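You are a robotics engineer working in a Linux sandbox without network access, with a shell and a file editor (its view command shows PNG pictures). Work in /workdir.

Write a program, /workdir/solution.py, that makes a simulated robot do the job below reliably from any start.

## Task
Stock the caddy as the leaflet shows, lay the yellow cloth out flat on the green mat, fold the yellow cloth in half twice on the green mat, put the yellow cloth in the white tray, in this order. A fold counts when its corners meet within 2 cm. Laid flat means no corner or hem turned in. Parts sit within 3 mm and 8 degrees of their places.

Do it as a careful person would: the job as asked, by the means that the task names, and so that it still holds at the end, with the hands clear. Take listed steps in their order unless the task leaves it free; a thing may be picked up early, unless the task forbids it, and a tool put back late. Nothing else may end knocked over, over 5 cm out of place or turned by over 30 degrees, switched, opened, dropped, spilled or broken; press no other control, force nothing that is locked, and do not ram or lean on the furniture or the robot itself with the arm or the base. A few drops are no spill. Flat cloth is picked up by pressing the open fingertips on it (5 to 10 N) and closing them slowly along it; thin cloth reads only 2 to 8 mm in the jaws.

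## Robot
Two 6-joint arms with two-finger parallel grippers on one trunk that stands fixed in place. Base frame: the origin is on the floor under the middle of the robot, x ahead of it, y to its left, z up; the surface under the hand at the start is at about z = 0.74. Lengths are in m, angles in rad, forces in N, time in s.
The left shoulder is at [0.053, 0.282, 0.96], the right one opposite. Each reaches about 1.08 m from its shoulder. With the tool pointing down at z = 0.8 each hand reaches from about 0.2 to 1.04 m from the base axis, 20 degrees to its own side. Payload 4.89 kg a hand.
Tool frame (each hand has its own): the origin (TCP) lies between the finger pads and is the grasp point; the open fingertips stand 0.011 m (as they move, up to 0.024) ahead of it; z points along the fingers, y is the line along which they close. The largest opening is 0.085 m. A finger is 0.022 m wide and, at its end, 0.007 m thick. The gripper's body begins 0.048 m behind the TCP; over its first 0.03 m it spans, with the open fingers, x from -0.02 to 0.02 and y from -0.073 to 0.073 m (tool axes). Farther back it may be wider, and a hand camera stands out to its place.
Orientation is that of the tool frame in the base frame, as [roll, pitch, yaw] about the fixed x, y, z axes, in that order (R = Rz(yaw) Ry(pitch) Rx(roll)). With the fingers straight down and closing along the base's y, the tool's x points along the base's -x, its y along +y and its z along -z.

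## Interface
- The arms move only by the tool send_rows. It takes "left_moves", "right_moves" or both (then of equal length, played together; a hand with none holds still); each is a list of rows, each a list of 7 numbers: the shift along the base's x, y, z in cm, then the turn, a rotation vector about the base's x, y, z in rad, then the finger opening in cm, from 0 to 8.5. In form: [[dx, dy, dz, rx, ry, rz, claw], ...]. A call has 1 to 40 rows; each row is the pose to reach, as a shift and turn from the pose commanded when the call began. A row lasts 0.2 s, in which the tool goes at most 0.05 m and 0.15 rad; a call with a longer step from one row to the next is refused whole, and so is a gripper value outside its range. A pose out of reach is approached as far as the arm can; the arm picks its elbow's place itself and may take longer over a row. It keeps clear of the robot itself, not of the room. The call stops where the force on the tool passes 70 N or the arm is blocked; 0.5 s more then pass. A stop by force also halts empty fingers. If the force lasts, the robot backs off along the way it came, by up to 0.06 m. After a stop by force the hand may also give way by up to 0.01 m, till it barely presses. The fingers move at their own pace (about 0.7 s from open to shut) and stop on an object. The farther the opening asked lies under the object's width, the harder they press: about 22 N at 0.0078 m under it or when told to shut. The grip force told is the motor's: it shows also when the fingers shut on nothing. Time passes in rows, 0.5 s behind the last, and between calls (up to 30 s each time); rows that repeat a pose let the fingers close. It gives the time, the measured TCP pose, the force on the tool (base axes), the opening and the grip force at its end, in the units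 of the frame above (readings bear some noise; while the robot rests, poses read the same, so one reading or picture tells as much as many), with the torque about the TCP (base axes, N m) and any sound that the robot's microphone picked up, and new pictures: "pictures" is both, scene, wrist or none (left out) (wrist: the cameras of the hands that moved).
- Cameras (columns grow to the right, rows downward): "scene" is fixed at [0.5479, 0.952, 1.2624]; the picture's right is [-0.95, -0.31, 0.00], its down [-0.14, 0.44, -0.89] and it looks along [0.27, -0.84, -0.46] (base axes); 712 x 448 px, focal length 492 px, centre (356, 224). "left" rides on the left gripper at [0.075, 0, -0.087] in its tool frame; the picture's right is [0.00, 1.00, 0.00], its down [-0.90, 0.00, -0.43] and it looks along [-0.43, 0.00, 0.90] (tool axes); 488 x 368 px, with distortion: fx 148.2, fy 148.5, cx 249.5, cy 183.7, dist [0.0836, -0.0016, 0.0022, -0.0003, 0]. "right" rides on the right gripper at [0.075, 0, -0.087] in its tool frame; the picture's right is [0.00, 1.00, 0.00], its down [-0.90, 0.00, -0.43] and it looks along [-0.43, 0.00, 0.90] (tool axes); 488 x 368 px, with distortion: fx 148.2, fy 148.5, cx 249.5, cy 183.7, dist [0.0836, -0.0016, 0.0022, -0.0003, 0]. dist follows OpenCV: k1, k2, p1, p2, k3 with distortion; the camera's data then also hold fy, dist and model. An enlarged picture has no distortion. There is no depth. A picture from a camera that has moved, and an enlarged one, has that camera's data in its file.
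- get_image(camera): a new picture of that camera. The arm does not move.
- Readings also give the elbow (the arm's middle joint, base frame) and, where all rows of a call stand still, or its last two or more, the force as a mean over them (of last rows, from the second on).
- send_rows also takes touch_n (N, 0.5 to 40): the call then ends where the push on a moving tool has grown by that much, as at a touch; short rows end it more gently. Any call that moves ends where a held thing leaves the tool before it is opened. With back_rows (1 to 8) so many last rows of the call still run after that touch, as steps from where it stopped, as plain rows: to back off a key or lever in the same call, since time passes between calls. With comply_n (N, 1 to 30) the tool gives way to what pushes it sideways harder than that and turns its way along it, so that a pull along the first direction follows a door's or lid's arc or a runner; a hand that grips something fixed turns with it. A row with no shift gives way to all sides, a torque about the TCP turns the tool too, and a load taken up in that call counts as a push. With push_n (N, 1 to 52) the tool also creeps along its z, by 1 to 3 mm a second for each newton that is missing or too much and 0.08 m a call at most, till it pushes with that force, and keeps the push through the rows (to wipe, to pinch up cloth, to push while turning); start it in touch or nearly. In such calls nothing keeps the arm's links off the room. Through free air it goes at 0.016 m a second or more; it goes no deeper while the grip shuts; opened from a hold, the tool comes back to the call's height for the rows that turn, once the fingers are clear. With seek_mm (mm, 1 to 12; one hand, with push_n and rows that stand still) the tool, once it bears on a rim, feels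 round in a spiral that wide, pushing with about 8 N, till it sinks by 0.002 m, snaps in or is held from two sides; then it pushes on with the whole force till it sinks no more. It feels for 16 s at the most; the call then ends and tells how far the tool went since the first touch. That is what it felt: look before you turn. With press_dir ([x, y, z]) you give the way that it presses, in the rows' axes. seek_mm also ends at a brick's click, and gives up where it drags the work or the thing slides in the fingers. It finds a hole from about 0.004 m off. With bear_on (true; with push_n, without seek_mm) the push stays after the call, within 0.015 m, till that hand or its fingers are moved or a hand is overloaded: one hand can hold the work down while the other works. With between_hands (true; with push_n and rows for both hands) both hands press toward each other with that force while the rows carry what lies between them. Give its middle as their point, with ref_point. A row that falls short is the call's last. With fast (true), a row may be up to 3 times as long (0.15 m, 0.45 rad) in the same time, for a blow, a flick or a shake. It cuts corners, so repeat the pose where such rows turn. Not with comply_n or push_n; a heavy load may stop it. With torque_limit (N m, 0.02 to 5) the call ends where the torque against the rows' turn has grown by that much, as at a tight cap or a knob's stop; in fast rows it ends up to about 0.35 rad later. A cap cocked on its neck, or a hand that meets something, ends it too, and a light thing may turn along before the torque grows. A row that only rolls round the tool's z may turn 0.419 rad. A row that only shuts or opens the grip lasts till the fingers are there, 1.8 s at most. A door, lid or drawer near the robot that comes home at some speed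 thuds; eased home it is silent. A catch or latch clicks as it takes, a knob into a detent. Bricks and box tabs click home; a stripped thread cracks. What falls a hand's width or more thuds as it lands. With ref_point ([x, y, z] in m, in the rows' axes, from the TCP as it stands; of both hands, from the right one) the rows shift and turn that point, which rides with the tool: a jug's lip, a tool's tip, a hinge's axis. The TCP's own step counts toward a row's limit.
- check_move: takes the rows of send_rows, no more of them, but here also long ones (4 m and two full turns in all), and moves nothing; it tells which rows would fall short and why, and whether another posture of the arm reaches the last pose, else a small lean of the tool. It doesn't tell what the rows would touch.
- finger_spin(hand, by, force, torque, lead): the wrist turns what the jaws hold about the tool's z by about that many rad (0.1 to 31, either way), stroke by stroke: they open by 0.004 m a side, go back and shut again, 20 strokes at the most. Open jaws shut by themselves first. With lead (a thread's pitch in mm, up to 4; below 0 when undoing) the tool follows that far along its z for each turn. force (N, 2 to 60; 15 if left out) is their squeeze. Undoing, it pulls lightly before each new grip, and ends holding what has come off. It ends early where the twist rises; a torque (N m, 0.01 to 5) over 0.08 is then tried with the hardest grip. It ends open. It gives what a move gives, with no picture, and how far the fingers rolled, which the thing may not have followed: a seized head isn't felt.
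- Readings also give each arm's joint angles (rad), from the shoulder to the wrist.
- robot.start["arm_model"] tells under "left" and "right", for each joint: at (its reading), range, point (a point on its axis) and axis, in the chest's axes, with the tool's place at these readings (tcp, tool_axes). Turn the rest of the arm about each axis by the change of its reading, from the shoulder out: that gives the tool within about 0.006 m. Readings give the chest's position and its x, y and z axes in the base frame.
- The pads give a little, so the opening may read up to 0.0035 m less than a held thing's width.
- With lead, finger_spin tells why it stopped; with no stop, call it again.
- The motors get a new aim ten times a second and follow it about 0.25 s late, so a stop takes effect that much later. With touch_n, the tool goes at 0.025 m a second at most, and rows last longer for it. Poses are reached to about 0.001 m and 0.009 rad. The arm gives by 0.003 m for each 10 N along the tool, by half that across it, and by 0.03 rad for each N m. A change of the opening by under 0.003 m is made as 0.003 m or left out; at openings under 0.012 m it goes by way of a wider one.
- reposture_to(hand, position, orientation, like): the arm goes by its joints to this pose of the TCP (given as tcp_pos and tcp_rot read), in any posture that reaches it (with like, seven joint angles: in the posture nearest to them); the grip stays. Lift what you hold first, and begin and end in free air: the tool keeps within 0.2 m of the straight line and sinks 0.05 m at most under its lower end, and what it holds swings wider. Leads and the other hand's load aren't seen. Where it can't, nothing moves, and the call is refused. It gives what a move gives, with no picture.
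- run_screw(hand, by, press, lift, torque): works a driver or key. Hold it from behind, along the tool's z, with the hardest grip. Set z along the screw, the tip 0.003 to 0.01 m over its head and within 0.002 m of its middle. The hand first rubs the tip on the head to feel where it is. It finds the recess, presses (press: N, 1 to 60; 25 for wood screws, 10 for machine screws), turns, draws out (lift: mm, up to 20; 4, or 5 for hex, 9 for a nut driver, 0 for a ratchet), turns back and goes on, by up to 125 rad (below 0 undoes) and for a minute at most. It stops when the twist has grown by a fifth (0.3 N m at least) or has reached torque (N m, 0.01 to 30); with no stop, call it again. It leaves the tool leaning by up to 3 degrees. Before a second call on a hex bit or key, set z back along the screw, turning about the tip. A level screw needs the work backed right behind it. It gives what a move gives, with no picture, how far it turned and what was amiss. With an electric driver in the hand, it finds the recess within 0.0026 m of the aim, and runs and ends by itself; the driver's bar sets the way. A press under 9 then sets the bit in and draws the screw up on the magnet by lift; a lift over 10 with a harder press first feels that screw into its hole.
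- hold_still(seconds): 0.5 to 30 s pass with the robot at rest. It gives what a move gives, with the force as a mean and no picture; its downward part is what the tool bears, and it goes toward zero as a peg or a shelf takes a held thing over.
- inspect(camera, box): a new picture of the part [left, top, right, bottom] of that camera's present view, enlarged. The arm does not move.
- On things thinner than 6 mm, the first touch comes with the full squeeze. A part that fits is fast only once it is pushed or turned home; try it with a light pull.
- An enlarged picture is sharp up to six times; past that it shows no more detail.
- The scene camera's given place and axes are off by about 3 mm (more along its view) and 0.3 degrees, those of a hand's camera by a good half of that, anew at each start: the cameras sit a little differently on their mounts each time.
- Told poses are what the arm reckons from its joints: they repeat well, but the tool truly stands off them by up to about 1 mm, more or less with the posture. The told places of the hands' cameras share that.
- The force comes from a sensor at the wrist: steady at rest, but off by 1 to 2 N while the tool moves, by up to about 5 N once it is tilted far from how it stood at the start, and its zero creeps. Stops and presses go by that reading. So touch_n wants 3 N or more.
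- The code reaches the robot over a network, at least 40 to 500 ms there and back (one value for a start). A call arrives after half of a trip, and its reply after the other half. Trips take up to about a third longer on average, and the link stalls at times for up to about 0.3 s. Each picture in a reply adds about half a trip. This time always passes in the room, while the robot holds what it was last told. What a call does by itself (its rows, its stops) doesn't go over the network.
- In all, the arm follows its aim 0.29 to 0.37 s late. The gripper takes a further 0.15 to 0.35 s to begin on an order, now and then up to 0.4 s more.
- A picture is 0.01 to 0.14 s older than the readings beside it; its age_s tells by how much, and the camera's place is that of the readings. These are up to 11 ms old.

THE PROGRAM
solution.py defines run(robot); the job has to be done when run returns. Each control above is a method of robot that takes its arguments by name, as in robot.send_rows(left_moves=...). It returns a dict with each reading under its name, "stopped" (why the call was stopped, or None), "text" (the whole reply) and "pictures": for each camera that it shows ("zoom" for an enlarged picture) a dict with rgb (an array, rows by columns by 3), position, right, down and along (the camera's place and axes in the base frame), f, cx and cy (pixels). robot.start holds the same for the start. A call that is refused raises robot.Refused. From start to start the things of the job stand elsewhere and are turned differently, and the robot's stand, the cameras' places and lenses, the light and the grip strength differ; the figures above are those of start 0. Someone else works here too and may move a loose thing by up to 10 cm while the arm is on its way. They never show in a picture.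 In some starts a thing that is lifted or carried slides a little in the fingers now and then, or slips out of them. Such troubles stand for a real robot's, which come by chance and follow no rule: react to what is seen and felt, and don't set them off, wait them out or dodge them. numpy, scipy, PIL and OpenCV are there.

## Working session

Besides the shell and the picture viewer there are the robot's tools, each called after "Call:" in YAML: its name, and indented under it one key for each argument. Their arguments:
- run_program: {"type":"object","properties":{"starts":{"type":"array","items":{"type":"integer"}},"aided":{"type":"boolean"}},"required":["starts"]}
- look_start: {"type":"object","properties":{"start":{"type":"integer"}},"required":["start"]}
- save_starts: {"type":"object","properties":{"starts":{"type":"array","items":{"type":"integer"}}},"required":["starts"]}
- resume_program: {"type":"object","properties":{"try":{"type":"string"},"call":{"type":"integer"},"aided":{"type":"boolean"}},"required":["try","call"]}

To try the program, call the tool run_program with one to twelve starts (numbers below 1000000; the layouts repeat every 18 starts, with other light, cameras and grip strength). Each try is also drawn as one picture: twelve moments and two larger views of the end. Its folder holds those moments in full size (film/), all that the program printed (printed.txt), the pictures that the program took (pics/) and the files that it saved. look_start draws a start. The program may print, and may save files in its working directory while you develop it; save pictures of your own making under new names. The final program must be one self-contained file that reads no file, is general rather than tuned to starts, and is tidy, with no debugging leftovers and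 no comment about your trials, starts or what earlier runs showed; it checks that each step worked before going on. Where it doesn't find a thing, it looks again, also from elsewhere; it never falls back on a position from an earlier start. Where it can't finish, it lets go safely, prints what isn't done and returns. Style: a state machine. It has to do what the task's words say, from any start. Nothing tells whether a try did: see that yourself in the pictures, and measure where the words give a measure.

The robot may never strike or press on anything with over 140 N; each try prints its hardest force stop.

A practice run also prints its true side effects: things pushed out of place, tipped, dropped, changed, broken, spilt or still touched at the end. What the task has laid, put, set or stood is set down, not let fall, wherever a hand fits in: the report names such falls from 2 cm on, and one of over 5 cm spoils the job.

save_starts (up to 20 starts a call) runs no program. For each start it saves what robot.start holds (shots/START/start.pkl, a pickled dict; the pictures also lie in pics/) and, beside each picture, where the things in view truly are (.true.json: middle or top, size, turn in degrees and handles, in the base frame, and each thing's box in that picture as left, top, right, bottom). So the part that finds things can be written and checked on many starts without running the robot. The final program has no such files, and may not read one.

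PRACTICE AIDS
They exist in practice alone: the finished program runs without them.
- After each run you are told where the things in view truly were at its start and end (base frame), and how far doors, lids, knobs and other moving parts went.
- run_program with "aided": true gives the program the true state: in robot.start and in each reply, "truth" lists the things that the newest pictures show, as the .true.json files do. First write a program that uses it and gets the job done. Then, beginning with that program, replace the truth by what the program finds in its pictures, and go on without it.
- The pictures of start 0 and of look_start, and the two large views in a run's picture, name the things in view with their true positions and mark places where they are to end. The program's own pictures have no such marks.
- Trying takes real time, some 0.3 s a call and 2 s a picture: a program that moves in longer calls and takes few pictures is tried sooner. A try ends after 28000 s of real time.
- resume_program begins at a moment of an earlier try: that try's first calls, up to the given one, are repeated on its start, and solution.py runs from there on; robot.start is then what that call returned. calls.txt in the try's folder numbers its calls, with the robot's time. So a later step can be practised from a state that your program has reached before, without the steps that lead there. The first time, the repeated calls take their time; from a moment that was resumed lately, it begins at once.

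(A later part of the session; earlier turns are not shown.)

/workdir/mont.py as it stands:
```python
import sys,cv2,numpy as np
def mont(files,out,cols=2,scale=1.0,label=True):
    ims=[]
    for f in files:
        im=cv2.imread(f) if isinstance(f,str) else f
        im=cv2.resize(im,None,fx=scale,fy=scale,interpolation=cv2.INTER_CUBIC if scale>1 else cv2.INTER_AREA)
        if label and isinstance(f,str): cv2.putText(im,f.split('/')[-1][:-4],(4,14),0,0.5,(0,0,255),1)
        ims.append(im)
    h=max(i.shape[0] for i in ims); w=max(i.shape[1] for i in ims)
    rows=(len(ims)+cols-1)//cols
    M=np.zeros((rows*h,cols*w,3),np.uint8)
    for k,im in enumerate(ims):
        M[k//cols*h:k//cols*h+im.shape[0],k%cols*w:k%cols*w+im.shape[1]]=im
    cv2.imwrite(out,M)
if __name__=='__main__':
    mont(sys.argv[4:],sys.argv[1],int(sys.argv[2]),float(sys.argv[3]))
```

```bash
cd /workdir && cat src/stock.py
```

```text
class Stocking:
    """The states in which the left hand stocks the caddy. Each one returns the next."""

    TRAVEL_Z = 0.93         # the TCP's height for passing over everything
    CARRY_Z = 0.882         # the same for the foot of a carried thing
    LOOKOUTS = ((0.72, 0.12), (0.7, 0.52), (0.86, 0.33), (0.86, 0.62), (0.88, 0.05), (0.74, -0.15))
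    WRIST = ((0.13, 0.042), (0.16, 0.042), (0.19, 0.045), (0.22, 0.055), (0.26, 0.06))     # balls behind the TCP
    HANDY = 1.9             # a thing that lies with its head this way can be stood up in one turn

    def __init__(self, rig):
        self.rig = rig
        self.items = cleaning_set()
        self.caddy = Caddy(self.items, rig.palette["left"])
        self.yaw = self.pitch = 0.0
        self.item = self.plan = self.held = None
        self.calibrated = self.surveyed = False
        self.turns = 0

    def missing(self):
        return [f"stocking the {item.name}" for item in self.items if not item.stocked]

    def go(self, pos, yaw=None, pitch=None, opening=None, **options):
        """Moves the TCP in a line, turning by way of the front, where the wrist is free."""
        rig, start = self.rig, self.rig.pos("left")
        yaw, pitch = self.yaw if yaw is None else yaw, self.pitch if pitch is None else pitch
        count = max(1, math.ceil(abs(yaw - self.yaw) / 0.8))
        way = []
        for t in np.arange(1, count + 1) / count:
            place = start + t * (pos - start)
            rot = tool(self.yaw + t * (yaw - self.yaw), self.pitch + t * (pitch - self.pitch))
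            way.append((place, rig.within_reach("left", place, rot), opening))
        self.yaw, self.pitch = yaw, pitch
        stop = rig.move(left=way, **options)
        if stop and "touch_n" not in options:
            raise Failure(stop)
        return stop

    def rise(self, above=0.0):
        pos = self.rig.pos("left")
        if pos[2] < self.TRAVEL_Z + above - 0.01:
            rot = self.rig.within_reach("left", at(pos, self.TRAVEL_Z + above), self.rig.rot("left"))
            if self.rig.move(left=[(at(pos, self.TRAVEL_Z + above), rot, None)]):
                raise Failure("the hand can't rise")

    def free_spot(self):
        return self.caddy.middle + (-0.18, -0.36)

    def room(self, tcps, rots, opening, beside):
        """For each pose of the hand, its least distance from all but the thing `beside`; -1 out of reach."""
        hull = hand_hull(opening)
        padding = np.r_[np.zeros(len(hull)), [radius for _, radius in self.WRIST]]
        hull = np.vstack([hull, [(0, 0, -behind) for behind, _ in self.WRIST]])
        points = tcps[:, None] + np.einsum("nij,kj->nki", rots, hull)
        posts = np.array([post for item in self.items if item is not beside for post in item.posts()])
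        posts = posts[np.argsort(np.linalg.norm(posts[:, :2] - tcps[0, :2], axis=1))[:70]]
        outside = np.linalg.norm(points[:, :, None, :2] - posts[:, :2], axis=-1) - posts[:, 2]
        above = points[:, :, None, 2] - posts[:, 3]
        gaps = np.where(above > 0, np.hypot(np.maximum(outside, 0), above), outside).min(2) - padding
        floor = points[..., 2] - padding - np.where(self.caddy.covers(points, 0.004), CADDY_Z, TABLE_Z)
        fits = [self.rig.reaches("left", p, r) and self.rig.reaches("left", p + 0.06 * UP, r) for p, r in zip(tcps, rots)]
        return np.where(fits, np.minimum(np.minimum(gaps, 3 * floor).min(1), 0.012), -1)

    def grip_point(self, item, foot, rot):
        """Where the TCP is when the hand, turned as `rot`, holds the item standing at `foot`."""
        dip = 0.011 * abs(rot[2, 0])
        reach = fingertip(item.width) - 0.008
        return foot + (item.grip + dip + 0.008 * -rot[2, 2]) * UP - reach * rot[:, 2]

    def plan_grip(self, item):
        """The yaw for taking, the pitch and the yaw for putting that leave the hand the most room."""
        ends = [(item.foot, item.yaw, 0.014), (self.caddy.seat(item), self.caddy.yaw + QUARTER, 0.008)]
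        plans = []
        for pitch in (0.52, -0.52) if item.tall else (0, 0.15, -0.15, 0.3, -0.3, 0.45, -0.45):
            choices = []
            for foot, along, play in ends:
                yaws = np.arange(-2.7, 2.71, 0.15) if item.round else wrap(along + vec(0, math.pi))
                rots = np.array([tool(yaw, pitch) for yaw in yaws])
                tcps = np.array([self.grip_point(item, foot, rot) for rot in rots])
                choices.append((yaws, self.room(tcps, rots, item.width + play, item)))
            (take, take_gaps), (put, put_gaps) = choices
            gaps = np.minimum.outer(take_gaps, put_gaps)
            worth = (gaps + 0.2 * np.add.outer(take_gaps, put_gaps) - 0.005 * abs(pitch)
                     - 0.0005 * (abs(np.subtract.outer(take, put)) + abs(take)[:, None]))
            i, j = np.unravel_index(worth.argmax(), worth.shape)
            plans.append((worth[i, j], gaps[i, j], take[i], pitch, put[j]))
        _, gap, *plan = max(plans)
        log('PLAN', item.name, gap, np.array(plan))  #dbg
        self.gap = gap  #dbg
        if gap < -0.004:
            raise Failure(f"no room to handle the {item.name}")
        return plan

    def fallen_point(self, item, level, rot):
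        """Where the TCP is when the hand, turned as `rot`, holds the item at a level as it lies."""
        tip = item.foot + level * item.frame[:, 2] + 0.008 * rot[:, 2]
        ground = max(item.points()[:, 2].min(), TABLE_Z + 0.001)
        tip[2] = max(tip[2], ground + 0.003 + 0.011 * abs(rot[2, 0]))
        return tip - fingertip(item.widths(level, 0.011).max()) * rot[:, 2]

    def fallen_grips(self, item):
        """The grips on a fallen thing that leave the hand room, as (room, level, opening, yaw, pitch)."""
        free = item.round and item.frame[2, 2] < -0.9
        yaws = np.arange(-2.7, 2.71, 0.45) if free else wrap(bearing(item.closing()) + vec(QUARTER, -QUARTER))
        angles = list(itertools.product(yaws, np.linspace(-0.9, 0.9, 19)))
        rots = np.array([tool(*pair) for pair in angles])
        for level in item.holds():
            opening = min(item.widths(level, 0.025).max() + 0.012, OPEN)
            tcps = np.array([self.fallen_point(item, level, rot) for rot in rots])
            for room, tcp, rot, pair in zip(self.room(tcps, rots, opening, item), tcps, rots, angles):
                x, _, z = ((item.points() - tcp) @ rot).T
                at_palm = np.any(z < np.where(abs(x) < 0.03, -0.044, -0.07))
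                at_leaflet = (tcp - 0.25 * rot[:, 2])[0] > max(self.caddy.middle[0], tcp[0]) + 0.03
                if room > 0 and not at_palm and not at_leaflet:
                    yield room, level, opening, *pair

    def plan_turn(self, item):
        """A grip on a fallen thing, with the yaw and pitch that set it down upright or else a step nearer to that."""
        axis, spot = item.frame[:, 2], self.free_spot()
        goals = ((0, 0), (QUARTER, self.HANDY), (-QUARTER, self.HANDY - math.pi), (QUARTER, 0), (math.pi, 0))
        plans = []
        for room, level, opening, yaw, pitch in self.fallen_grips(item):
            held = (item.points() - self.fallen_point(item, level, tool(yaw, pitch))) @ tool(yaw, pitch)
            for rank, (tilt, end_yaw) in enumerate(goals):
                end_pitch = wrap(pitch + math.atan2(axis[:2] @ heading(yaw), axis[2]) - tilt)
                if -0.5 < end_pitch < 0.78:
                    rot = tool(end_yaw, end_pitch)
                    tcp = at(spot, TABLE_Z + 0.002 - (held @ rot[2]).min())
                    if self.room(tcp[None], rot[None], opening, item)[0] > 0.003:
                        worth = room - 0.005 * max(abs(pitch), abs(end_pitch)) - 0.1 * abs(level - item.waist)
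                        plans.append((room > 0.004, -rank, worth, (level, opening, yaw, pitch, end_yaw, end_pitch)))
                        break
        log('TURN', item.name, len(plans), *([max(plans)[1], max(plans)[2], np.array(max(plans)[3])] if plans else []))  #dbg
        return max(plans)[-1] if plans else None

    def calibrate(self):
        """Finds how the hand's camera sits on its mount, from the caddy's rings seen at three yaws."""
        rig, caddy = self.rig, self.caddy
        sights = []
        for yaw in (0.0, 1.4, -1.4):
            self.go(at(caddy.middle - (0.05, 0), self.TRAVEL_Z), yaw, 0.0, OPEN, hold=1)
            view = rig.zoom("left", caddy.corners(0.005), "calib")
            sights += [(view, item, view.pixels(point)) for item, point in caddy.rings(view).items()]
        if len(sights) < 12:
            raise Failure("the caddy's rings don't show")

        def misfit(x):
            caddy.middle, caddy.yaw = x[6:8], x[8]
            misses = [(view.shifted(x[:6]).on_level(pixel, CADDY_Z) - caddy.pocket(item))[:2] / 0.0003
                      for view, item, pixel in sights]
            return np.concatenate([*misses, x[:3] / 0.002, x[3:6] / 0.004])

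        best = optimize.least_squares(misfit, vec(*np.zeros(6), *caddy.middle, caddy.yaw), x_scale=0.001, loss="soft_l1")
        log('CALIB', len(sights), best.x * 1000, np.abs(misfit(best.x)).max())  #dbg
        rig.error["left"], caddy.middle, caddy.yaw = best.x[:6], best.x[6:8], best.x[8]
        self.calibrated = True

    def begin(self):
        self.rig.move(right=[(resting_place("right"), tool(), OPEN)])
        return self.survey

    def look_from(self, x, y):
        self.go(vec(x, y, 1.02), 0.0, 0.0, OPEN, hold=1)
        return self.rig.zoom("left", box_points((x - 0.2, y - 0.27), (x + 0.25, y + 0.27), TABLE_Z), "survey")

    def survey(self):
        """Looks over the bench for the caddy and all that isn't in it yet, from more places where one doesn't show."""
        self.rise()
        views = [self.look_from(*place) for place in self.LOOKOUTS[:3]]
        found = [item for item in self.items if item.stocked]
        if not self.calibrated or 2 * len(self.caddy.rings(views[2])) < len(self.items) - len(found):
            self.caddy.search(views[2])
            for item in found:
                self.caddy.enter(item)
        for item in sorted(self.items, key=lambda item: item.colour == "black"):
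            if not item.stocked:
                before = item.foot
                item.doubtful |= not item.upright
                if item.search(views, found, before if item.doubtful else None) < 0.55:
                    views += [self.look_from(*place) for place in self.LOOKOUTS[len(views):]]
                    item.search(views, found, before)
                item.doubtful |= item.share(*views) < 0.45 or (before is not None and length(item.foot - before) > 0.008)
                log('FOUND', item.name, item.share(*views), off(self.rig, item), item.doubtful)  #dbg
                found.append(item)
        if not self.calibrated:
            self.calibrate()
        self.surveyed = True
        return self.examine

    def examine(self):
        """Looks from three sides at each thing that may have fallen over."""
        rig, caddy = self.rig, self.caddy
        for item in (item for item in self.items if item.doubtful):
            views, guess = [], item.middle[:2]
            self.rise()
            for offset in ((-0.06, 0), (0.13, 0.15), (0.13, -0.15)):
                place = np.minimum(guess + offset, (caddy.middle[0] + 0.06, 1))
                self.go(at(place, self.TRAVEL_Z), 0.0, 0.0, OPEN, hold=1)
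                views.append(rig.zoom("left", box_points(guess - 0.09, guess + 0.09, CADDY_Z), "examine"))
            item.fit_fallen(views)
            log('EXAM', item.name, item.share(*views), item.middle, math.degrees(math.acos(item.frame[2, 2])), math.degrees(bearing(item.frame[:, 2])), true_thing(rig, item.name))  #dbg
            item.stocked &= item.upright and length(item.foot - caddy.seat(item)) < 0.006
            if item.share(*views) < 0.5:
                item.decoys.append(guess)
                raise Failure(f"the {item.name} doesn't show")
            if item.upright:
                levels = (POCKET_Z, CADDY_Z) if caddy.covers(item.foot, 0) else (TABLE_Z,)
                item.foot = at(item.middle, min(levels, key=lambda z: abs(z - item.foot[2])))
                item.frame = turn(item.yaw * UP)
            item.doubtful = False
        return self.locate

    def locate(self):
        """Measures the next thing from above, after a look at its neighbours."""
        rig = self.rig
        item = self.item = next((item for item in self.items if not item.stocked), None)
        if item is None:
            return self.inspect
        yaw = self.plan_grip(item)[0] if item.upright else 0.0
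        self.rise()
        aside = 0.1 * (item.round and item.upright) * across(heading(yaw))  # shows its side; the jaws centre it that way
        self.go(at(item.middle[:2] + 0.07 * heading(yaw) + aside, self.TRAVEL_Z), yaw, 0.0, OPEN, hold=1)
        if not self.surveyed:
            view = rig.zoom("left", box_points(item.foot - 0.2, item.foot + 0.2, TABLE_Z), "around")
            for other in self.items:
                if not other.stocked and 0.08 < length((other.foot - view.position)[:2]) < 0.25:
                    log('  near', other.name, other.share(view))  #dbg
                    if other.share(view) < 0.3:
                        return self.survey
        self.surveyed = False
        reach = 0.05 if item.upright else 0.08
        view = rig.zoom("left", box_points(item.middle - reach, item.middle + reach, item.middle[2]), "top")
        moved = item.fit(view)
        log('TOP', item.name, item.share(view), moved, off(rig, item))  #dbg
        if item.share(view) < 0.45 or moved > 0.02:
            raise Failure(f"the {item.name} isn't where it was")
        return self.take if item.upright else self.turn_up

    def grasp(self, tcp, width):
        """Goes down beside the thing and closes on it."""
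        rig, item = self.rig, self.item
        if self.go(tcp, touch_n=6, hold=1):
            raise Failure(f"something is in the way at the {item.name}")
        rig.move(left=[(None, None, width - 0.012)], hold=2)
        log('GRIP', rig.width("left"))  #dbg
        if abs(rig.width("left") - width) > 0.008:
            raise Failure(f"missed the {item.name}")
        self.held = (item.points() - rig.pos("left")) @ rig.rot("left")

    def take(self):
        rig, item = self.rig, self.item
        yaw, pitch, _ = self.plan = self.plan_grip(item)
        grip = self.grip_point(item, item.foot, tool(yaw, pitch))
        top = item.foot[2] + item.height
        self.go(at(grip, max(0.905, top + 0.04)), yaw, pitch, item.width + 0.014)
        self.go(at(grip, top + 0.04), hold=1)
        view = rig.zoom("left", box_points(item.foot - 0.035, item.foot + 0.035, item.foot[2], top), "pre")
        moved = item.fit(view)
        log('PRE', item.share(view), moved * 1000)  #dbg
        if item.share(view) < 0.45 or moved > 0.005:
            raise Failure(f"the {item.name} has moved")
        self.grasp(grip, item.width)
        return self.put

    def put(self):
        rig, item, caddy = self.rig, self.item, self.caddy
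        _, pitch, yaw = self.plan

        def holding(z):
            return self.grip_point(item, at(caddy.pocket(item), z), tool(yaw, pitch))

        def foot_z():
            return rig.pos("left")[2] - holding(0)[2]

        self.go(at(rig.pos("left"), holding(self.CARRY_Z)[2]), step=0.03)
        DROP(self, holding(self.CARRY_Z), yaw)  #dbg
        self.go(holding(self.CARRY_Z), yaw, step=0.035, hold=1)
        rings = caddy.rings(rig.zoom("left", caddy.corners(0), "rings"))
        before = caddy.pocket(item)  #dbg
        if not rings:
            raise Failure("the caddy isn't where it was")
        caddy.settle(rings)
        log('RINGS', len(rings), (caddy.pocket(item) - before) * 1000, caddy.yaw)  #dbg
        if not item.round:
            yaw += wrap(caddy.yaw + QUARTER - yaw, math.pi)
        self.go(holding(CADDY_Z + 0.06), yaw)
        self.go(holding(CADDY_Z + 0.012), step=0.025, hold=1)
        self.go(holding(POCKET_Z - 0.003), step=0.003, touch_n=5)
        log('DOWN', foot_z(), rig.force('left'))  #dbg
        if foot_z() > POCKET_Z + 0.008:
            rig.move(left=[(None, None, None)], hold=4, push_n=9, seek_mm=5, press_dir=[0, 0, -1])
            log('SEEK', foot_z(), (rig.pos('left') - holding(foot_z())) * 1000)  #dbg
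        if foot_z() > POCKET_Z + 0.012:
            raise Failure(f"the {item.name} doesn't go into its pocket")
        if not self.holds():
            raise Failure(f"the {item.name} slipped from the hand")
        self.let_go(0.008)
        caddy.enter(item)
        self.turns = 0
        return self.locate

    def turn_up(self):
        """Takes a fallen thing and sets it down at the free spot, upright or nearer to that."""
        item = self.item
        self.turns += 1
        if self.turns > 12:
            raise Failure(f"the {item.name} won't stand")
        plan = self.plan_turn(item)
        if plan is None or (self.turns % 3 == 0 and length(item.middle[:2] - self.free_spot()) > 0.08):
            return self.nudge
        level, opening, yaw, pitch, *end = plan
        grip = self.fallen_point(item, level, tool(yaw, pitch))
        self.go(at(grip, self.TRAVEL_Z), yaw, pitch, opening)
        self.go(grip + 0.05 * UP, step=0.02, hold=1)
        self.grasp(grip, item.widths(level, 0.011).max())
        self.set_down(*end)
        item.doubtful = True
        return self.examine

    def nudge(self):
        """Draws a fallen thing a little way into the open, with the fingertips on top of it."""
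        item, strokes = self.item, []
        closing, width = item.closing(), item.widths(item.waist, 0.011).max()
        rot = tool(wrap(bearing(closing) + QUARTER, math.pi))
        for way in (closing, -closing, across(closing), -across(closing)):
            runs = np.outer((0.015, 0.025, 0.04), at(way, 0))
            gain = self.room(self.fallen_point(item, item.waist, rot) + runs, np.array([rot] * 3), width, item).sum()
            top = at(item.middle[:2] - 0.008 * way, item.points()[:, 2].max() + TIP + 0.003)
            for yaw in wrap(bearing(way) + vec(0, math.pi)):
                room = self.room(top + runs - runs[0], np.array([tool(yaw)] * 3), 0.0, item).min()
                strokes.append((gain + 5 * room, top, way, yaw))
        _, top, way, yaw = max(strokes, key=lambda stroke: stroke[0])
        log('NUDGE', np.array([s[0] for s in strokes]), way, top)  #dbg
        self.go(at(top, self.TRAVEL_Z), yaw, 0.0, 0.0)
        self.go(top + 0.05 * UP)
        self.go(top, touch_n=6, hold=1)
        self.rig.move(left=[(None, None, None)] * 5 + [(self.rig.pos("left") + at(0.036 * way, 0), None, None)],
                      step=0.006, push_n=4, press_dir=[0, 0, -1])
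        item.doubtful = True
        return self.examine

    def holds(self):
        return self.held is not None and self.rig.width("left") > self.rig.grip["left"] + 0.003

    def set_down(self, yaw, pitch):
        """Carries what the hand holds to the free spot and lowers it until it touches."""
        spot = self.free_spot()
        lowest = (self.held @ tool(yaw, pitch).T)[:, 2].min()
        self.rise(0.02)
        self.go(at(spot, self.TRAVEL_Z + 0.02), step=0.035, pitch=0.0)
        self.go(at(spot, TABLE_Z + 0.11), yaw, pitch)
        self.go(at(spot, TABLE_Z + 0.02 - lowest), step=0.025, hold=1)
        self.go(at(spot, TABLE_Z - 0.015 - lowest), step=0.003, touch_n=5)
        log('SETDOWN', self.rig.pos('left')[2] + lowest, self.rig.force('left'))  #dbg
        self.item.foot, self.item.frame = at(spot, TABLE_Z), np.eye(3)
        self.let_go(0.016)

    def let_go(self, play):
        self.rig.move(left=[(None, None, min(self.rig.width("left") + play, OPEN))], hold=1)
        self.held = None
        self.rise()

    def inspect(self):
        """Checks that each thing sits in its pocket."""
        self.go(at(self.caddy.middle - (0.05, 0), 1.0), 0.0, 0.0, OPEN, hold=1)
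        view = self.rig.zoom("left", self.caddy.corners(0.04), "stocked")
        for item in self.items:
            item.doubtful = item.share(view) < 0.45
            log('CHECK', item.name, item.share(view), off(self.rig, item), true_thing(self.rig, item.name))  #dbg
        self.item = None
        if any(item.doubtful for item in self.items):
            self.examine()
        return self.survey if self.missing() else None

    def recover(self):
        """Sets down what the hand still holds, and lets a fallen thing come to rest."""
        if self.holds():
            self.set_down(0.0, self.pitch)
        elif self.rig.pos("left")[2] < self.TRAVEL_Z - 0.01:
            self.let_go(0.004)
        self.held = None
        self.rig.robot.hold_still(seconds=3)
        if self.item and self.calibrated:
            self.item.doubtful = True
        return self.survey
def DROP(*a): pass  #dbg
def off(rig, item):  #dbg
    t = true_thing(rig, item.name)  #dbg
    return None if t is None else (np.round((item.foot[:2] + item.frame[:2, 2] * item.height / 2 - t['centre'][:2]) * 1000, 1), None if item.round else round(wrap(math.degrees(item.yaw) - t['yaw'], 180), 1))  #dbg
```

```bash
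cd /workdir && cat src/items.py; cat zl.py sm.py lg.sh
```

```text
# ---------------------------------------------------------------- the things to stock

CIRCLE = np.array([heading(a) for a in np.arange(24) * math.pi / 12])
PACK = np.array([(3.5, 1), (-3.5, 1), (-3.5, -1), (3.5, -1)])
CADDY_Z, POCKET_Z = 0.768, 0.748
CADDY_HALF = vec(0.065, 0.1225)


class Item:
    """One thing of the set. Its shape is a stack of bands, (colours, height, radius, height, radius, ...) in mm.

    A band with the colour "any" may look like anything, as labels and shaded white do.
    Its pose is the middle of its foot and a frame whose z runs from there to its head.
    """

    def __init__(self, name, colour, pocket, grip, width, bands, section=CIRCLE):
        self.name, self.colour, self.section = name, colour, section
        self.pocket, self.grip, self.width = vec(*pocket) / 1000, grip / 1000, width / 1000
        self.bands = [(band[0].split(), vec(*band[1:]).reshape(-1, 2) / 1000) for band in bands]
        self.profile = np.vstack([profile for _, profile in self.bands])
        self.height, self.radius = self.profile.max(0)
        self.waist = 0.4 * self.height
        self.round = section is CIRCLE
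        self.tall = self.height - self.grip > 0.065     # its head has to pass beside the palm
        self.foot, self.frame = None, np.eye(3)
        self.stocked = self.doubtful = False
        self.decoys = []

    @property
    def yaw(self):
        return bearing(self.frame[:, 0])

    @property
    def upright(self):
        return self.frame[2, 2] > 0.98

    @property
    def middle(self):
        return self.foot + self.waist * self.frame[:, 2]

    def rings(self, profile, foot, frame):
        heights = np.repeat(profile[:, :1], len(self.section), 0)
        return foot + np.hstack([np.kron(profile[:, 1:], self.section), heights]) @ frame.T

    def points(self):
        return self.rings(self.profile, self.foot, self.frame)

    def posts(self):
        """Upright cylinders (x, y, radius, top) that enclose it."""
        levels = np.linspace(0.01, self.height, 12 if self.round else 5)
        radii = np.interp(levels - 0.003, *self.profile.T).clip(0.007) + (0 if self.round else 0.0015)
        bulge = length(self.frame[:2, 2])
        return [(x, y, r, z + bulge * r) for level, r in zip(levels, radii)
                for aside in ([0] if self.round else np.linspace(-0.029, 0.029, 7))
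                for x, y, z in [self.foot + self.frame @ (aside, 0, level)]]

    def closing(self):
        """A level direction square to its axis along which the jaws can close on it."""
        return unit(across(self.frame[:, 2]) if self.round else self.frame[:2, self.thin_side()])

    def thin_side(self):
        return int(abs(self.frame[2, 1]) < 0.6)

    def widths(self, level, reach):
        """Its widths along that direction, within `reach` of a level over its foot."""
        radii = np.interp(level + np.linspace(-reach, reach, 13), *self.profile.T)
        return 2 * radii * (1 if self.round else self.section[0, self.thin_side()])

    def holds(self):
        """The levels at which it is even enough to be gripped."""
        levels = [self.waist, *np.linspace(0.002, self.height - 0.002, 8)]
        return [level for level in levels if np.ptp(self.widths(level, 0.011)) < 0.005 < self.widths(level, 0.011).min() / 2]

    def votes(self, views, points, probes):
        """For a grid of points, the share of the probes around each that have its colour in the views."""
        layers = [np.dstack([view.shares[self.colour], view.clear]) for view in views]
        hits, seen = sum(view.sample(points + probe, layer)
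                         for view, layer in zip(views, layers) for probe in probes).transpose(2, 0, 1)
        return cv2.GaussianBlur(hits / np.maximum(seen, 1.8 * len(probes)), (0, 0), 1)

    def search(self, views, others, fallen_near):
        """Stands it where the bench looks most like it in all the views; gives how well it shows there."""
        points = plan_grid((0.54, -0.3), (1.12, 0.74), TABLE_Z, 0.004)
        score = self.votes(views, points, [at(0.65 * r * offset, z) for colours, profile in self.bands
                                           if colours == [self.colour] for offset in CIRCLE[::8]
                                           for z, r in (profile[0] * 0.7 + profile[1] * 0.3, profile[-1])])
        if fallen_near is not None:
            for level in (0, CADDY_Z - TABLE_Z):
                lump = [at(0.3 * self.width * offset, level + 0.6 * self.width) for offset in CIRCLE[::4]]
                score = np.maximum(score, self.votes(views, points, lump))
            score *= 1 - 0.5 * np.linalg.norm(points - fallen_near, axis=-1)
        for decoy in self.decoys:
            score[np.linalg.norm(points[..., :2] - decoy, axis=-1) < 0.05] *= 0.6
        for other in others:
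            score[np.linalg.norm((points - other.middle)[..., :2], axis=-1) < other.radius + self.radius + 0.004] = 0
        self.foot, self.frame = points[np.unravel_index(score.argmax(), score.shape)], np.eye(3)
        self.fit(*views)
        return max(float(score.max()), self.share(*views))

    def match(self, view, foot, frame):
        """Draws it into a view; gives a score, and the agreeing and the whole area of its telling parts."""
        level = (view.position - foot) @ frame[:, 2]
        bands = sorted(self.bands, key=lambda band: -abs(band[1][[0, -1], 0].mean() - level))
        uv = [view.pixels(self.rings(profile, foot, frame)) for _, profile in bands]
        size = vec(*view.rgb.shape[1::-1])
        low = np.clip(np.floor(np.vstack(uv).min(0)) - 2, 0, size - 2).astype(int)
        high = np.clip(np.ceil(np.vstack(uv).max(0)) + 3, low + 1, size).astype(int)
        window = np.s_[low[1]:high[1], low[0]:high[0]]
        agree, telling = np.zeros((2, *(high - low)[::-1]), np.float32)
        for (colours, _), points in zip(bands, uv):
            fine = np.zeros(3 * (high - low)[::-1], np.uint8)
            cv2.fillConvexPoly(fine, cv2.convexHull(np.int32(((points - low) * 3 + 1) * 16)), 255, shift=4)
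            band = cv2.resize(fine, tuple(high - low), interpolation=cv2.INTER_AREA) / np.float32(255)
            agree += band * (sum(view.shares[c][window] for c in colours if c != "any") - agree)
            telling += band * (("any" not in colours) - telling)
        hits, area = float((agree * telling).sum()), float((view.clear[window] * telling).sum())
        return (float(agree.sum()) + hits - area) / 2, hits, area

    def refine(self, views, middle, frame, freedoms, effort):
        """The best score near a pose, with its middle and frame; `freedoms` picks among three shifts and turns."""
        def pose(values):
            step = np.zeros(6)
            step[freedoms] = values
            return middle + step[:3] / 1000, turn(step[3:] / 30) @ frame

        def misfit(values):
            place, axes = pose(values)
            return -sum(self.match(view, place - self.waist * axes[:, 2], axes)[0] for view in views)

        simplex = np.vstack([np.zeros(len(freedoms)), 4 * np.eye(len(freedoms))])
        best = optimize.minimize(misfit, simplex[0], method="Nelder-Mead",
                                 options=dict(initial_simplex=simplex, xatol=0.05, fatol=np.inf, maxfev=effort))
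        return -best.fun, *pose(best.x)

    def share(self, *views):
        """How much of it has its colours in the views."""
        _, hits, area = np.sum([self.match(view, self.foot, self.frame) for view in views], 0)
        return (hits + 20) / (area + 20)

    def fit(self, *views):
        """Refines its place and its yaw; gives how far that moved it."""
        before = self.middle
        if self.upright and not self.round:
            self.frame = max((turn(angle * UP) @ self.frame for angle in np.arange(0, math.pi, 0.13)),
                             key=lambda frame: sum(self.match(view, self.foot, frame)[0] for view in views))
        freedoms = [0, 1] if self.round and self.upright else [0, 1, 5]
        _, middle, self.frame = self.refine(views, before, self.frame, freedoms, 150)
        self.foot = middle - self.waist * self.frame[:, 2]
        return length(middle - before)

    def fit_fallen(self, views):
        """Finds its whole pose from close views, whether it stands, lies or is on its head."""
        grids = [plan_grid(self.middle[:2] - 0.08, self.middle[:2] + 0.08, z, 0.003) for z in np.arange(0.745, 0.83, 0.006)]
        votes = np.array([self.votes(views, grid, np.zeros((1, 3))) for grid in grids])
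        weights = np.maximum(votes - 0.85 * votes.max(), 0) + 1e-12
        lump = np.tensordot(weights, np.array(grids), 3) / weights.sum()
        lying = [turn(QUARTER * vec(0, 1, 0)) @ turn(roll * UP) for roll in ([0] if self.round else [0, QUARTER])]
        frames = [turn(yaw * UP) @ frame for frame in lying for yaw in np.arange(12) * math.pi / 6]
        frames += [turn(yaw * UP) @ np.diag([1.0, way, way]) for way in (1, -1)
                   for yaw in np.arange(1 if self.round else 6) * math.pi / 6]
        rough = sorted((self.refine(views, lump, frame, [0, 1, 2], 30) for frame in frames), key=lambda pose: -pose[0])
        poses = [self.refine(views, middle, frame, list(range(6)), 250) for _, middle, frame in rough[:4]]
        _, middle, frame = max(poses, key=lambda pose: pose[0])
        poses = [self.refine(views, *pose, list(range(6)), 250) for pose in ((middle, frame), self.reversed(middle, frame))]
        log('  fallen', [round(p[0]) for p in rough[:6]], [round(p[0]) for p in poses], self.print_level(views, *poses[0][1:]) if not self.round else '')  #dbg
        _, middle, self.frame = max(poses, key=lambda pose: pose[0] if self.round else self.print_level(views, *pose[1:]))
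        self.foot = middle - self.waist * self.frame[:, 2]

    def reversed(self, middle, frame):
        """The pose with head and foot exchanged."""
        return middle + (self.height - 2 * self.waist) * frame[:, 2], frame * (1, -1, -1)

    def print_level(self, views, middle, frame):
        """How high the print lies on the pack's faces; its large lettering is at the head."""
        x, z = np.meshgrid(np.linspace(-0.029, 0.029, 80), np.linspace(0.005, self.height - 0.005, 80))
        ink = np.zeros(x.shape)
        for view in views:
            facing = unit(view.position - middle) @ frame[:, 1]
            face = np.dstack([x, np.full(x.shape, math.copysign(self.radius, facing)), z - self.waist])
            light = view.sample(middle + face @ frame.T)[..., :2].mean(-1)
            ink += facing ** 2 * np.maximum(0.9 - light / (np.percentile(light, 75) + 1), 0)
        return float((ink * z).sum() / (ink.sum() + 1e-9))


def cleaning_set():
    """The set in the leaflet's order; pockets are given from the caddy's middle, with x ahead."""
    def dropper(name, colour, y):
        return Item(name, colour, (32.1, y), 32, 32, [
            (colour, 0, 16, 14, 16), (colour + " any", 14, 16, 37, 16), (colour, 37, 16, 49, 16, 60, 8),
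            (colour, 61, 9.5, 75, 9.5), (colour, 75, 4.5, 90, 1.8)])

    return [
        Item("air blower", "orange", (32.1, 84.4), 37, 52, [
            ("black", 0, 17, 20, 17), ("orange", 20, 17, 32, 23.5, 48, 26, 64, 23, 78, 14.5, 86, 6),
            ("black", 86, 6, 125, 2)]),
        dropper("acetone dropper", "red", 14.6),
        dropper("alcohol dropper", "blue", -42.1),
        Item("swab tube", "green", (32.1, -95.8), 40, 25, [
            ("green", 0, 12.5, 38, 12.5), ("green any", 38, 12.5, 58, 12.5), ("green", 58, 12.5, 80, 12.5),
            ("white any", 80, 13.5, 95, 13.5)]),
        Item("inspection loupe", "black", (-32.1, 91.3), 30, 32.5, [
            ("black", 0, 20, 26, 20, 29, 16.3), ("black", 29, 16.3, 46, 16.3), ("any", 46, 12, 46, 12)]),
        Item("lens tissue pack", "yellow", (-32.1, 17.6), 34, 20, [("yellow", 0, 10, 62, 10)], PACK),
        Item("finger cot tub", "pink", (-32.1, -52.1), 30, 32, [
            ("pink", 0, 15, 40, 15), ("pink", 40, 16, 50, 16), ("white any", 50, 12, 50, 12)]),
        Item("lens brush", "purple", (-32.1, -99.8), 29, 21, [
            ("purple", 0, 9, 3, 10.5, 25, 10.5, 53, 8), ("any", 53, 7.7, 66, 7.7),
            ("black", 66, 7.7, 82, 10, 90, 6)]),
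    ]


class Caddy:
    """Found by the coloured rings round its pockets."""

    def __init__(self, items, palette):
        self.items, self.palette = items, palette
        self.middle, self.yaw = None, 0.0

    def pocket(self, item):
        return at(self.middle, CADDY_Z) + turn(self.yaw * UP) @ at(item.pocket, 0)

    def seat(self, item):
        return at(self.pocket(item), POCKET_Z)

    def enter(self, item):
        """Notes that the item sits in its pocket."""
        item.foot, item.frame, item.stocked = self.seat(item), turn((self.yaw + QUARTER) * UP), True

    def corners(self, margin):
        return box_points(self.middle - CADDY_HALF - margin, self.middle + CADDY_HALF + margin, CADDY_Z)

    def covers(self, points, margin):
        local = (points[..., :2] - self.middle) @ turn(self.yaw * UP)[:2, :2]
        return (abs(local) < CADDY_HALF + margin).all(-1)

    def responses(self, chart, items):
        """For each item, how much each place of the chart looks like the middle of its ring."""
        tint = self.palette.tint(chart.rgb)
        reach = int(0.05 / chart.cell)
        x, y = np.mgrid[-reach:reach + 1, -reach:reach + 1] * chart.cell
        for item in items:
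            outside = np.hypot(x, y) - item.bands[0][1][:2, 1].max()
            if not item.round:
                cos, sin = heading(self.yaw)
                outside = np.maximum(abs(x * cos + y * sin) - 0.01, abs(y * cos - x * sin) - 0.035)
            ring, beside = (np.exp(-0.5 * ((outside - gap) / 0.0006) ** 2) for gap in (0.0041, 0.0068))
            inside = np.exp(-0.5 * ((outside - 0.0018) / 0.0004) ** 2)
            kernel = ring / ring.sum() - 0.5 * (beside / beside.sum() + inside / inside.sum())
            colour, white = (vec(*Palette.TINTS[name][:3]) * (1, 1, 0.5) for name in (item.colour, "white"))
            nearness = -np.linalg.norm(tint * (1, 1, 0.5) - colour, axis=-1) / length(white - colour)
            yield item, cv2.filter2D(np.float32(nearness), -1, np.float32(kernel))

    def search(self, view):
        chart = Chart(view, (0.62, -0.02), (1.14, 0.7), CADDY_Z, 0.0015)
        maps = [(item, cv2.dilate(response, np.ones((3, 3)))) for item, response in self.responses(chart, self.items)]
        best = 0
        for yaw in np.arange(-0.6, 0.6, 0.025):
            shifts = [np.rint((turn(yaw * UP)[:2, :2] @ item.pocket) / chart.cell).astype(int) for item, _ in maps]
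            total = sum(np.roll(response, -shift, (0, 1)) for (_, response), shift in zip(maps, shifts))
            if total.max() > best:
                best, self.yaw = total.max(), yaw
                self.middle = chart.points[np.unravel_index(total.argmax(), total.shape)][:2]

    def rings(self, view):
        """The middles of the empty pockets' rings that show clearly near where they are expected."""
        chart = Chart(view, self.middle - CADDY_HALF - 0.03, self.middle + CADDY_HALF + 0.03, CADDY_Z, 0.0005)
        found = {}
        for item, response in self.responses(chart, [item for item in self.items if not item.stocked]):
            response[np.linalg.norm(chart.points - self.pocket(item), axis=-1) > 0.007] = 0
            peak = np.maximum(response - 0.7 * response.max(), 0)
            log('   ring', item.colour, response.max()) if LOUD else 0  #dbg
            if response.max() > 0.24:
                found[item] = np.tensordot(peak, chart.points, 2) / peak.sum()
        return found

    def settle(self, rings):
        """Moves the caddy's pose onto measured rings."""
        seen, drawn = np.array([p[:2] for p in rings.values()]), np.array([item.pocket for item in rings])
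        if len(rings) > 2:
            a, b = drawn - drawn.mean(0), seen - seen.mean(0)
            self.yaw = math.atan2(np.sum(a[:, 0] * b[:, 1] - a[:, 1] * b[:, 0]), np.sum(a * b))
        self.middle = seen.mean(0) - turn(self.yaw * UP)[:2, :2] @ drawn.mean(0)
LOUD = False  #dbg
# zl.py run width cols starts tags : pictures in order; of a run of equal tags only the first and last
import sys,glob,pickle,cv2,numpy as np
from mont import mont
run,W,cols=sys.argv[1],int(sys.argv[2]),int(sys.argv[3]); ims=[]
tags=sys.argv[5].split(',')
for s in sys.argv[4].split(','):
    fs=sorted(glob.glob(f'runs/{run}_start{s}/z*.pkl'),key=lambda f:int(f.split('/')[-1][1:].split('_')[0])); tg=[f.split('/')[-1].split('_',1)[1][:-4] for f in fs]
    for i,(f,t) in enumerate(zip(fs,tg)):
        last=i+1==len(fs) or tg[i+1]!=t; first=i==0 or tg[i-1]!=t
        if not (t in tags or (t+'-' in tags and last) or (t+'+' in tags and (first or last))): continue
        im=pickle.load(open(f,'rb'))['pic']['rgb'][:,:,::-1].copy()
        if im.shape[1]>500: im=im[:,62:650]
        im=cv2.resize(im,(W,int(W*0.762)),interpolation=cv2.INTER_AREA)
        cv2.putText(im,f"{s} {f.split('/')[-1][1:-4]}",(3,14),0,0.45,(0,0,255),1); ims.append(im)
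mont(ims,'tmp/m.png',cols,1.0)
# sm.py run starts : compact summary
import sys,re
for s in sys.argv[2].split(','):
    out=[];oh=[]
    for l in open(f'runs/{sys.argv[1]}_start{s}/log.txt'):
        l=l.rstrip()
        if l.startswith('overhang'): oh.append(str(round(1000*float(l.split()[1])))); continue
        if l.startswith(('  #','   cloth','MAT','BENCH','TRAY')): continue
        if l.startswith('STATE'):
            if l.split()[1] in sys.argv[3:]: out.append('\n   ['+l[6:]+']')
            continue
        if oh: out.append('oh '+','.join(oh)); oh=[]
        if l.startswith('HEM '): out.append('\n  HEM %.1f'%float(l.split()[1])); continue
        if l.startswith('CORNER'): m=re.search(r'(-?[\d.]+) *\] (a\d+ b[\d.]+).*\) ([\d.]+)',l); out.append(f'C y{m[1]} {m[2]} d{float(m[3]):.2f}'); continue
        if l.startswith('RES'): out.append('\n   '+re.sub(r'\[\[.*\]\]','',l)); continue
        l=re.sub(r"['{}:]|left'|right'",'',l); l=re.sub(r' +',' ',l)
        out.append(l[:110])
    print('==',s,' | '.join(out))
#!/bin/bash
# lg.sh run starts(comma) [grep pattern] [width]
for s in ${2//,/ }; do echo "== $s"; grep -v '^  #\|^   cloth' runs/$1_start$s/log.txt | grep -E "${3:-.}" | cut -c1-${4:-150}; done
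```

```bash
cd /workdir && python3 sm.py 037 0,2,3,4,6,7,11,14 | cut -c1-420; python3 zl.py 037 300 5 0,2,3,4,6,7,11,14 hem
```

```text
== 0 
  HEM -0.1 | PINCH 0.0024 | oh 95,81,62,44,20 | C y-0.029 a103 b1.7 d0.33 | EDGE 0.0015 | SPAN PC 0.361 | oh 60,58,56,49,40,32,25 | C y0.033 a73 b3.2 d0.25 | EDGE 0.002 | SPAN CD 0.2507 True | HEMEND [-0.0141 0.026 ] 0.1694 | FAIL align_hem the near hem isnt straight | 
  HEM 0.5 | PINCH 0.0024 | oh 90,76,63,55,48,32 | C y0.034 a76 b2.9 d0.36 | EDGE 0.002 | SPAN PC 0.3617 | oh 72,71,70,64,56,46,34,25 | C y0.103 a84 b2.2 d0.28 | EDGE 0.0015 | SPAN CD 0.2636 True | HEMEND [0.004 0.0275] 0.2827 | HEMEND [0.0268 0.0272] 0.2698 | FAIL align_hem the near hem isnt straight | 
  HEM 0.3 | PINCH 0.0024 | oh 87,66,51,45,39,26 | C y0.075 a76 b2.0 d0.35 | EDGE 0.0015 | SPAN PC 0.3505 | oh 66,64,62,60,53,49,41,32 | C y0.082 a79 b2.5 d0.29 | EDGE 0.002 | SPAN CD 0.2632 True | HEMEND [0.0275 0.0064] 0.2854 | HEMEND [0.0277 0.0129] 0.2776 | HEMEND [0.0273 0.0165] 0.2751 | FAIL align_hem the hem doesnt overhang as it should
== 2 
  HEM 1.7 | PINCH 0.0032 | oh 84,70,45,22 | C y0.107 a94 b2.0 d0.33 | EDGE 0.0016 | SPAN PC 0.3372 | oh 75,63,58,38,25 | C y-0.009 a96 b0.4 d0.25 | EDGE 0.0016 | SPAN CD 0.2492 True | FAIL offer_hem the hands dont hold the two ends of a hem | 
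  HEM -0.6 | PINCH 0.0026 | oh 89,75,54,44,38,35,13 | C y0.056 a80 b1.8 d0.34 | oh 100,94,59,48,36,25 | C y-0.014 a74 b1.1 d0.35 | EDGE 0.0019 | SPAN PC 0.3635 | oh 77,77,73,65,58,47,33,24 | C y0.109 a79 b3.4 d0.29 | EDGE 0.0016 | SPAN CD 0.2644 True | HEMEND [0.0268 0.0263] 0.2836 | EDGE 0.0016, 0.0016 | 
   RES flat [283, 286, 296, 296, 402, 416]  0.99 0.781 | SHEET Sheet([ 0.819 -0.025] L[278. 302. 303. 293.] b9.8 r3.6) | FAIL check_flat the cloth doesnt lie as it should | 
  HEM -0.9 | PINCH 0.0026 | oh 101,81,54,43,18 | C y-0.079 a91 b1.5 d0.33 | FAIL first_corner the left hand fell short
== 3 
  HEM 0.1 | PINCH 0.0024 | oh 88,62,57,39,21 | C y-0.01 a97 b0.8 d0.32 | EDGE 0.0016 | SPAN PC 0.3496 | oh 60,61,52,41,32 | C y-0.059 a76 b3.2 d0.26 | EDGE 0.0016 | SPAN CD 0.2629 True | HEMEND [-0.0527 0.0266] 0.2925 | HEMEND [0.0461 0.0287] 0.2456 | FAIL align_hem the near hem isnt straight | 
  HEM 0.1 | PINCH 0.0024 | oh 96,77,70,53,27 | C y-0.011 a86 b2.6 d0.35 | EDGE 0.0016 | SPAN PC 0.3536 | oh 79,77,69,62,57,46,30 | C y0.053 a85 b2.7 d0.29 | EDGE 0.0016 | SPAN CD 0.2565 True | HEMEND [0.024 0.0062] 0.2839 | HEMEND [0.0215 0.0272] 0.2731 | EDGE 0.0, 0.0016 | FAIL lay_out missed the overhanging cloth | 
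  HEM 0.2 | PINCH 0.0024 | oh 74,63,56 | FAIL first_corner the left hand fell short
== 4 
  HEM 0.8 | PINCH 0.0024 | oh 94,56,61,27 | C y0.053 a66 b5.4 d0.34 | oh 82,55,37,19 | C y0.059 a57 b5.2 d0.32 | oh 58,36,26 | C y0.013 a105 b1.1 d0.27 | oh 87,55,39,35,31 | C y0.001 a85 b4.3 d0.32 | EDGE 0.0019 | SPAN PC 0.32 | oh 72,69,55,38,30 | C y-0.062 a83 b1.9 d0.28 | EDGE 0.0016 | SPAN CD 0.2576 True | HEMEND [-0.008 0.0278] 0.2872 | HEMEND [0.0301 0.024 ] 0.2777 | EDGE 0.0016, 0.0016 | 
   RES flat [283, 288, 295, 296, 398, 423]  0.99 0.753 | SHEET Sheet([ 0.819 -0.069] L[294. 295. 293. 298.] b3.8 r0.8) | PINCH 0.0024, 0.0024 | SPAN F 0.2767 | 
   RES fold1 [2, 22, 284, 286, 291, 293]  0.5 0.75 | SHEET Sheet([ 0.723 -0.045] L[149. 295. 148. 296.] b7.3 r0.5) | OVER [0.0197 0.0168] | EDGE 0.0024, 0.0024 | 
   RES fold2 [2, 12, 14, 16, 17, 19]  0.25 0.76 | SHEET Sheet([ 0.797 -0.044] L[152. 150. 151. 148.] b3.2 r1.0) | TOWGRIP 0.0035 0.38 | 
   RES grip [2, 14, 14, 16, 19, 21]  0.23 0.777 | 
   RES tow [2, 14, 14, 16, 19, 19]  0.22 0.777 | 
   RES tray [2, 13, 14, 15, 20, 20]  0.25 0.777 | INTRAY -0.0146 0.021 (0.15986573696136475, 0.1509999930858612)
== 6 
  HEM -0.1 | PINCH 0.0023 | oh 86,73,56,47,25 | C y0.07 a92 b2.1 d0.34 | EDGE 0.0021 | SPAN PC 0.3517 | oh 69,68,64,59,45,34,24 | C y0.052 a81 b1.0 d0.27 | EDGE 0.0016 | SPAN CD 0.2515 True | HEMEND [0.0131 0.0306] 0.2785 | HEMEND [0.0253 0.0312] 0.2714 | EDGE 0.0021, 0.0021 | 
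   RES flat [293, 296, 297, 297, 418, 419]  0.99 0.747 | SHEET Sheet([ 0.869 -0.025] L[295. 297. 295. 297.] b4.5 r1.0) | PINCH 0.0023, 0.0023 | SPAN F 0.2788 | 
   RES fold1 [4, 5, 288, 291, 292, 294]  0.51 0.748 | SHEET Sheet([ 0.769 -0.001] L[150. 291. 145. 289.] b5.5 r0.8) | OVER [0.0201 0.0164] | EDGE 0.0028, 0.0023 | 
   RES fold2 [2, 4, 5, 5, 6, 8]  0.27 0.759 | SHEET Sheet([ 0.841 -0. ] L[149. 148. 151. 150.] b3.7 r0.5) | TOWGRIP 0.0037 0.48 | 
   RES grip [4, 5, 6, 7, 8, 10]  0.23 0.772 | 
   RES tow [4, 5, 5, 5, 9, 9]  0.23 0.775 | 
   RES tray [4, 4, 5, 5, 9, 9]  0.25 0.775 | INTRAY -0.0051 0.0208 (0.1591920554637909, 0.1478547602891922)
== 7 
  HEM 0.9 | PINCH 0.0026 | oh 85,66,55,41,19 | C y0.078 a94 b1.5 d0.33 | EDGE 0.0016 | SPAN PC 0.3454 | oh 69,69,63,51,39,33,23 | C y0.035 a84 b1.3 d0.27 | EDGE 0.0016 | SPAN CD 0.2517 True | HEMEND [0.0083 0.0307] 0.2795 | HEMEND [0.0292 0.0295] 0.2695 | FAIL align_hem the near hem isnt straight | 
  HEM 0.6 | PINCH 0.0026 | oh 91,75,53,42,31 | C y0.078 a77 b2.6 d0.35 | EDGE 0.0016 | SPAN PC 0.3544 | oh 68,66,64,60,55,49,43,34,25 | C y0.106 a83 b2.8 d0.28 | EDGE 0.0016 | SPAN CD 0.2596 True | HEMEND [0.0282 0.0279] 0.2739 | EDGE 0.0016, 0.0019 | 
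   RES flat [283, 285, 294, 298, 400, 420]  1.0 0.749 | SHEET Sheet([ 0.867 -0.023] L[299. 297. 295. 295.] b10.6 r0.5) | FAIL check_flat the cloth doesnt lie as it should | 
  HEM -2.0 | PINCH 0.0026 | oh 87,73,58,52,43,31 | C y-0.014 a126 b0.6 d0.34 | oh 81,71,55,51,44,34,23 | C y-0.012 a127 b0.2 d0.34 | oh 95,81,60,43,29 | C y-0.026 a98 b1.8 d0.34 | EDGE 0.0026 | SPAN PC 0.3514 | oh 38,37,31 | C y-0.095 a83 b1.5 d0.25 | EDGE 0.0016 | SPAN CD 0.2513 True | HEMEND [-0.0249 0.033 ] 0.2846 | HEMEND [0.033 0.032] 0.2608 | FAIL align_hem the near hem isnt straight
== 11 
  HEM 1.1 | PINCH 0.0024 | oh 90,72,45,36,28 | C y0.105 a84 b1.3 d0.35 | EDGE 0.0016 | SPAN PC 0.36 | oh 73,72,67,59,46,35,25 | C y0.074 a79 b1.4 d0.27 | EDGE 0.0016 | SPAN CD 0.2432 True | FAIL offer_hem the hands dont hold the two ends of a hem | 
  HEM 3.0 | PINCH 0.0024 | oh 57,37,26 | C y0.062 a97 b0.9 d0.27 | oh 62,35,26 | C y0.052 a110 b0.7 d0.27 | oh 41,27 | C y0.027 a78 b1.2 d0.24 | oh 70,51,33,23 | C y0.032 a82 b1.5 d0.28 | oh 50,31 | C y0.028 a76 b2.8 d0.26 | FAIL first_corner no corner trails open | 
  HEM 0.7 | PINCH 0.0024 | oh 88,74,68,57,53,47,37,29 | C y-0.001 a77 b3.3 d0.38 | EDGE 0.0016 | SPAN PC 0.3874 | oh 62,62,53,42,33,26 | C y0.012 a82 b0.9 d0.26 | EDGE 0.0016 | SPAN CD 0.2639 True | HEMEND [-0.059 0.012] 0.2587 | FAIL align_hem the near hem isnt straight
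== 14 
  HEM 1.2 | PINCH 0.0024 | oh 87,67,58,47,30 | C y0.012 a83 b1.7 d0.34 | EDGE 0.0016 | SPAN PC 0.3547 | oh 69,67,64,61,50,43,33,25 | C y0.023 a75 b2.0 d0.28 | EDGE 0.0016 | SPAN CD 0.2575 True | HEMEND [0.0176 0.0339] 0.279 | EDGE 0.0016, 0.0016 | 
   RES flat [295, 296, 296, 298, 418, 420]  1.0 0.749 | SHEET Sheet([ 0.822 -0.074] L[298. 297. 293. 297.] b4.7 r0.4) | PINCH 0.0024, 0.0024 | SPAN F 0.2792 | 
   RES fold1 [4, 5, 287, 289, 292, 294]  0.5 0.749 | SHEET Sheet([ 0.72 -0.049] L[149. 294. 147. 296.] b3.9 r0.6) | OVER [0.0197 0.019 ] | EDGE 0.0024, 0.0024 | 
   RES fold2 [3, 4, 5, 9, 10, 11]  0.27 0.756 | SHEET Sheet([ 0.794 -0.048] L[150. 149. 152. 148.] b3.2 r0.7) | TOWGRIP 0.004 0.32 | 
   RES grip [4, 4, 5, 9, 11, 12]  0.22 0.78 | 
   RES tow [3, 6, 8, 10, 14, 14]  0.22 0.777 | 
   RES tray [2, 7, 8, 10, 15, 15]  0.25 0.774 | INTRAY -0.024 0.0208 (0.1616828739643097, 0.15238520503044128)
```

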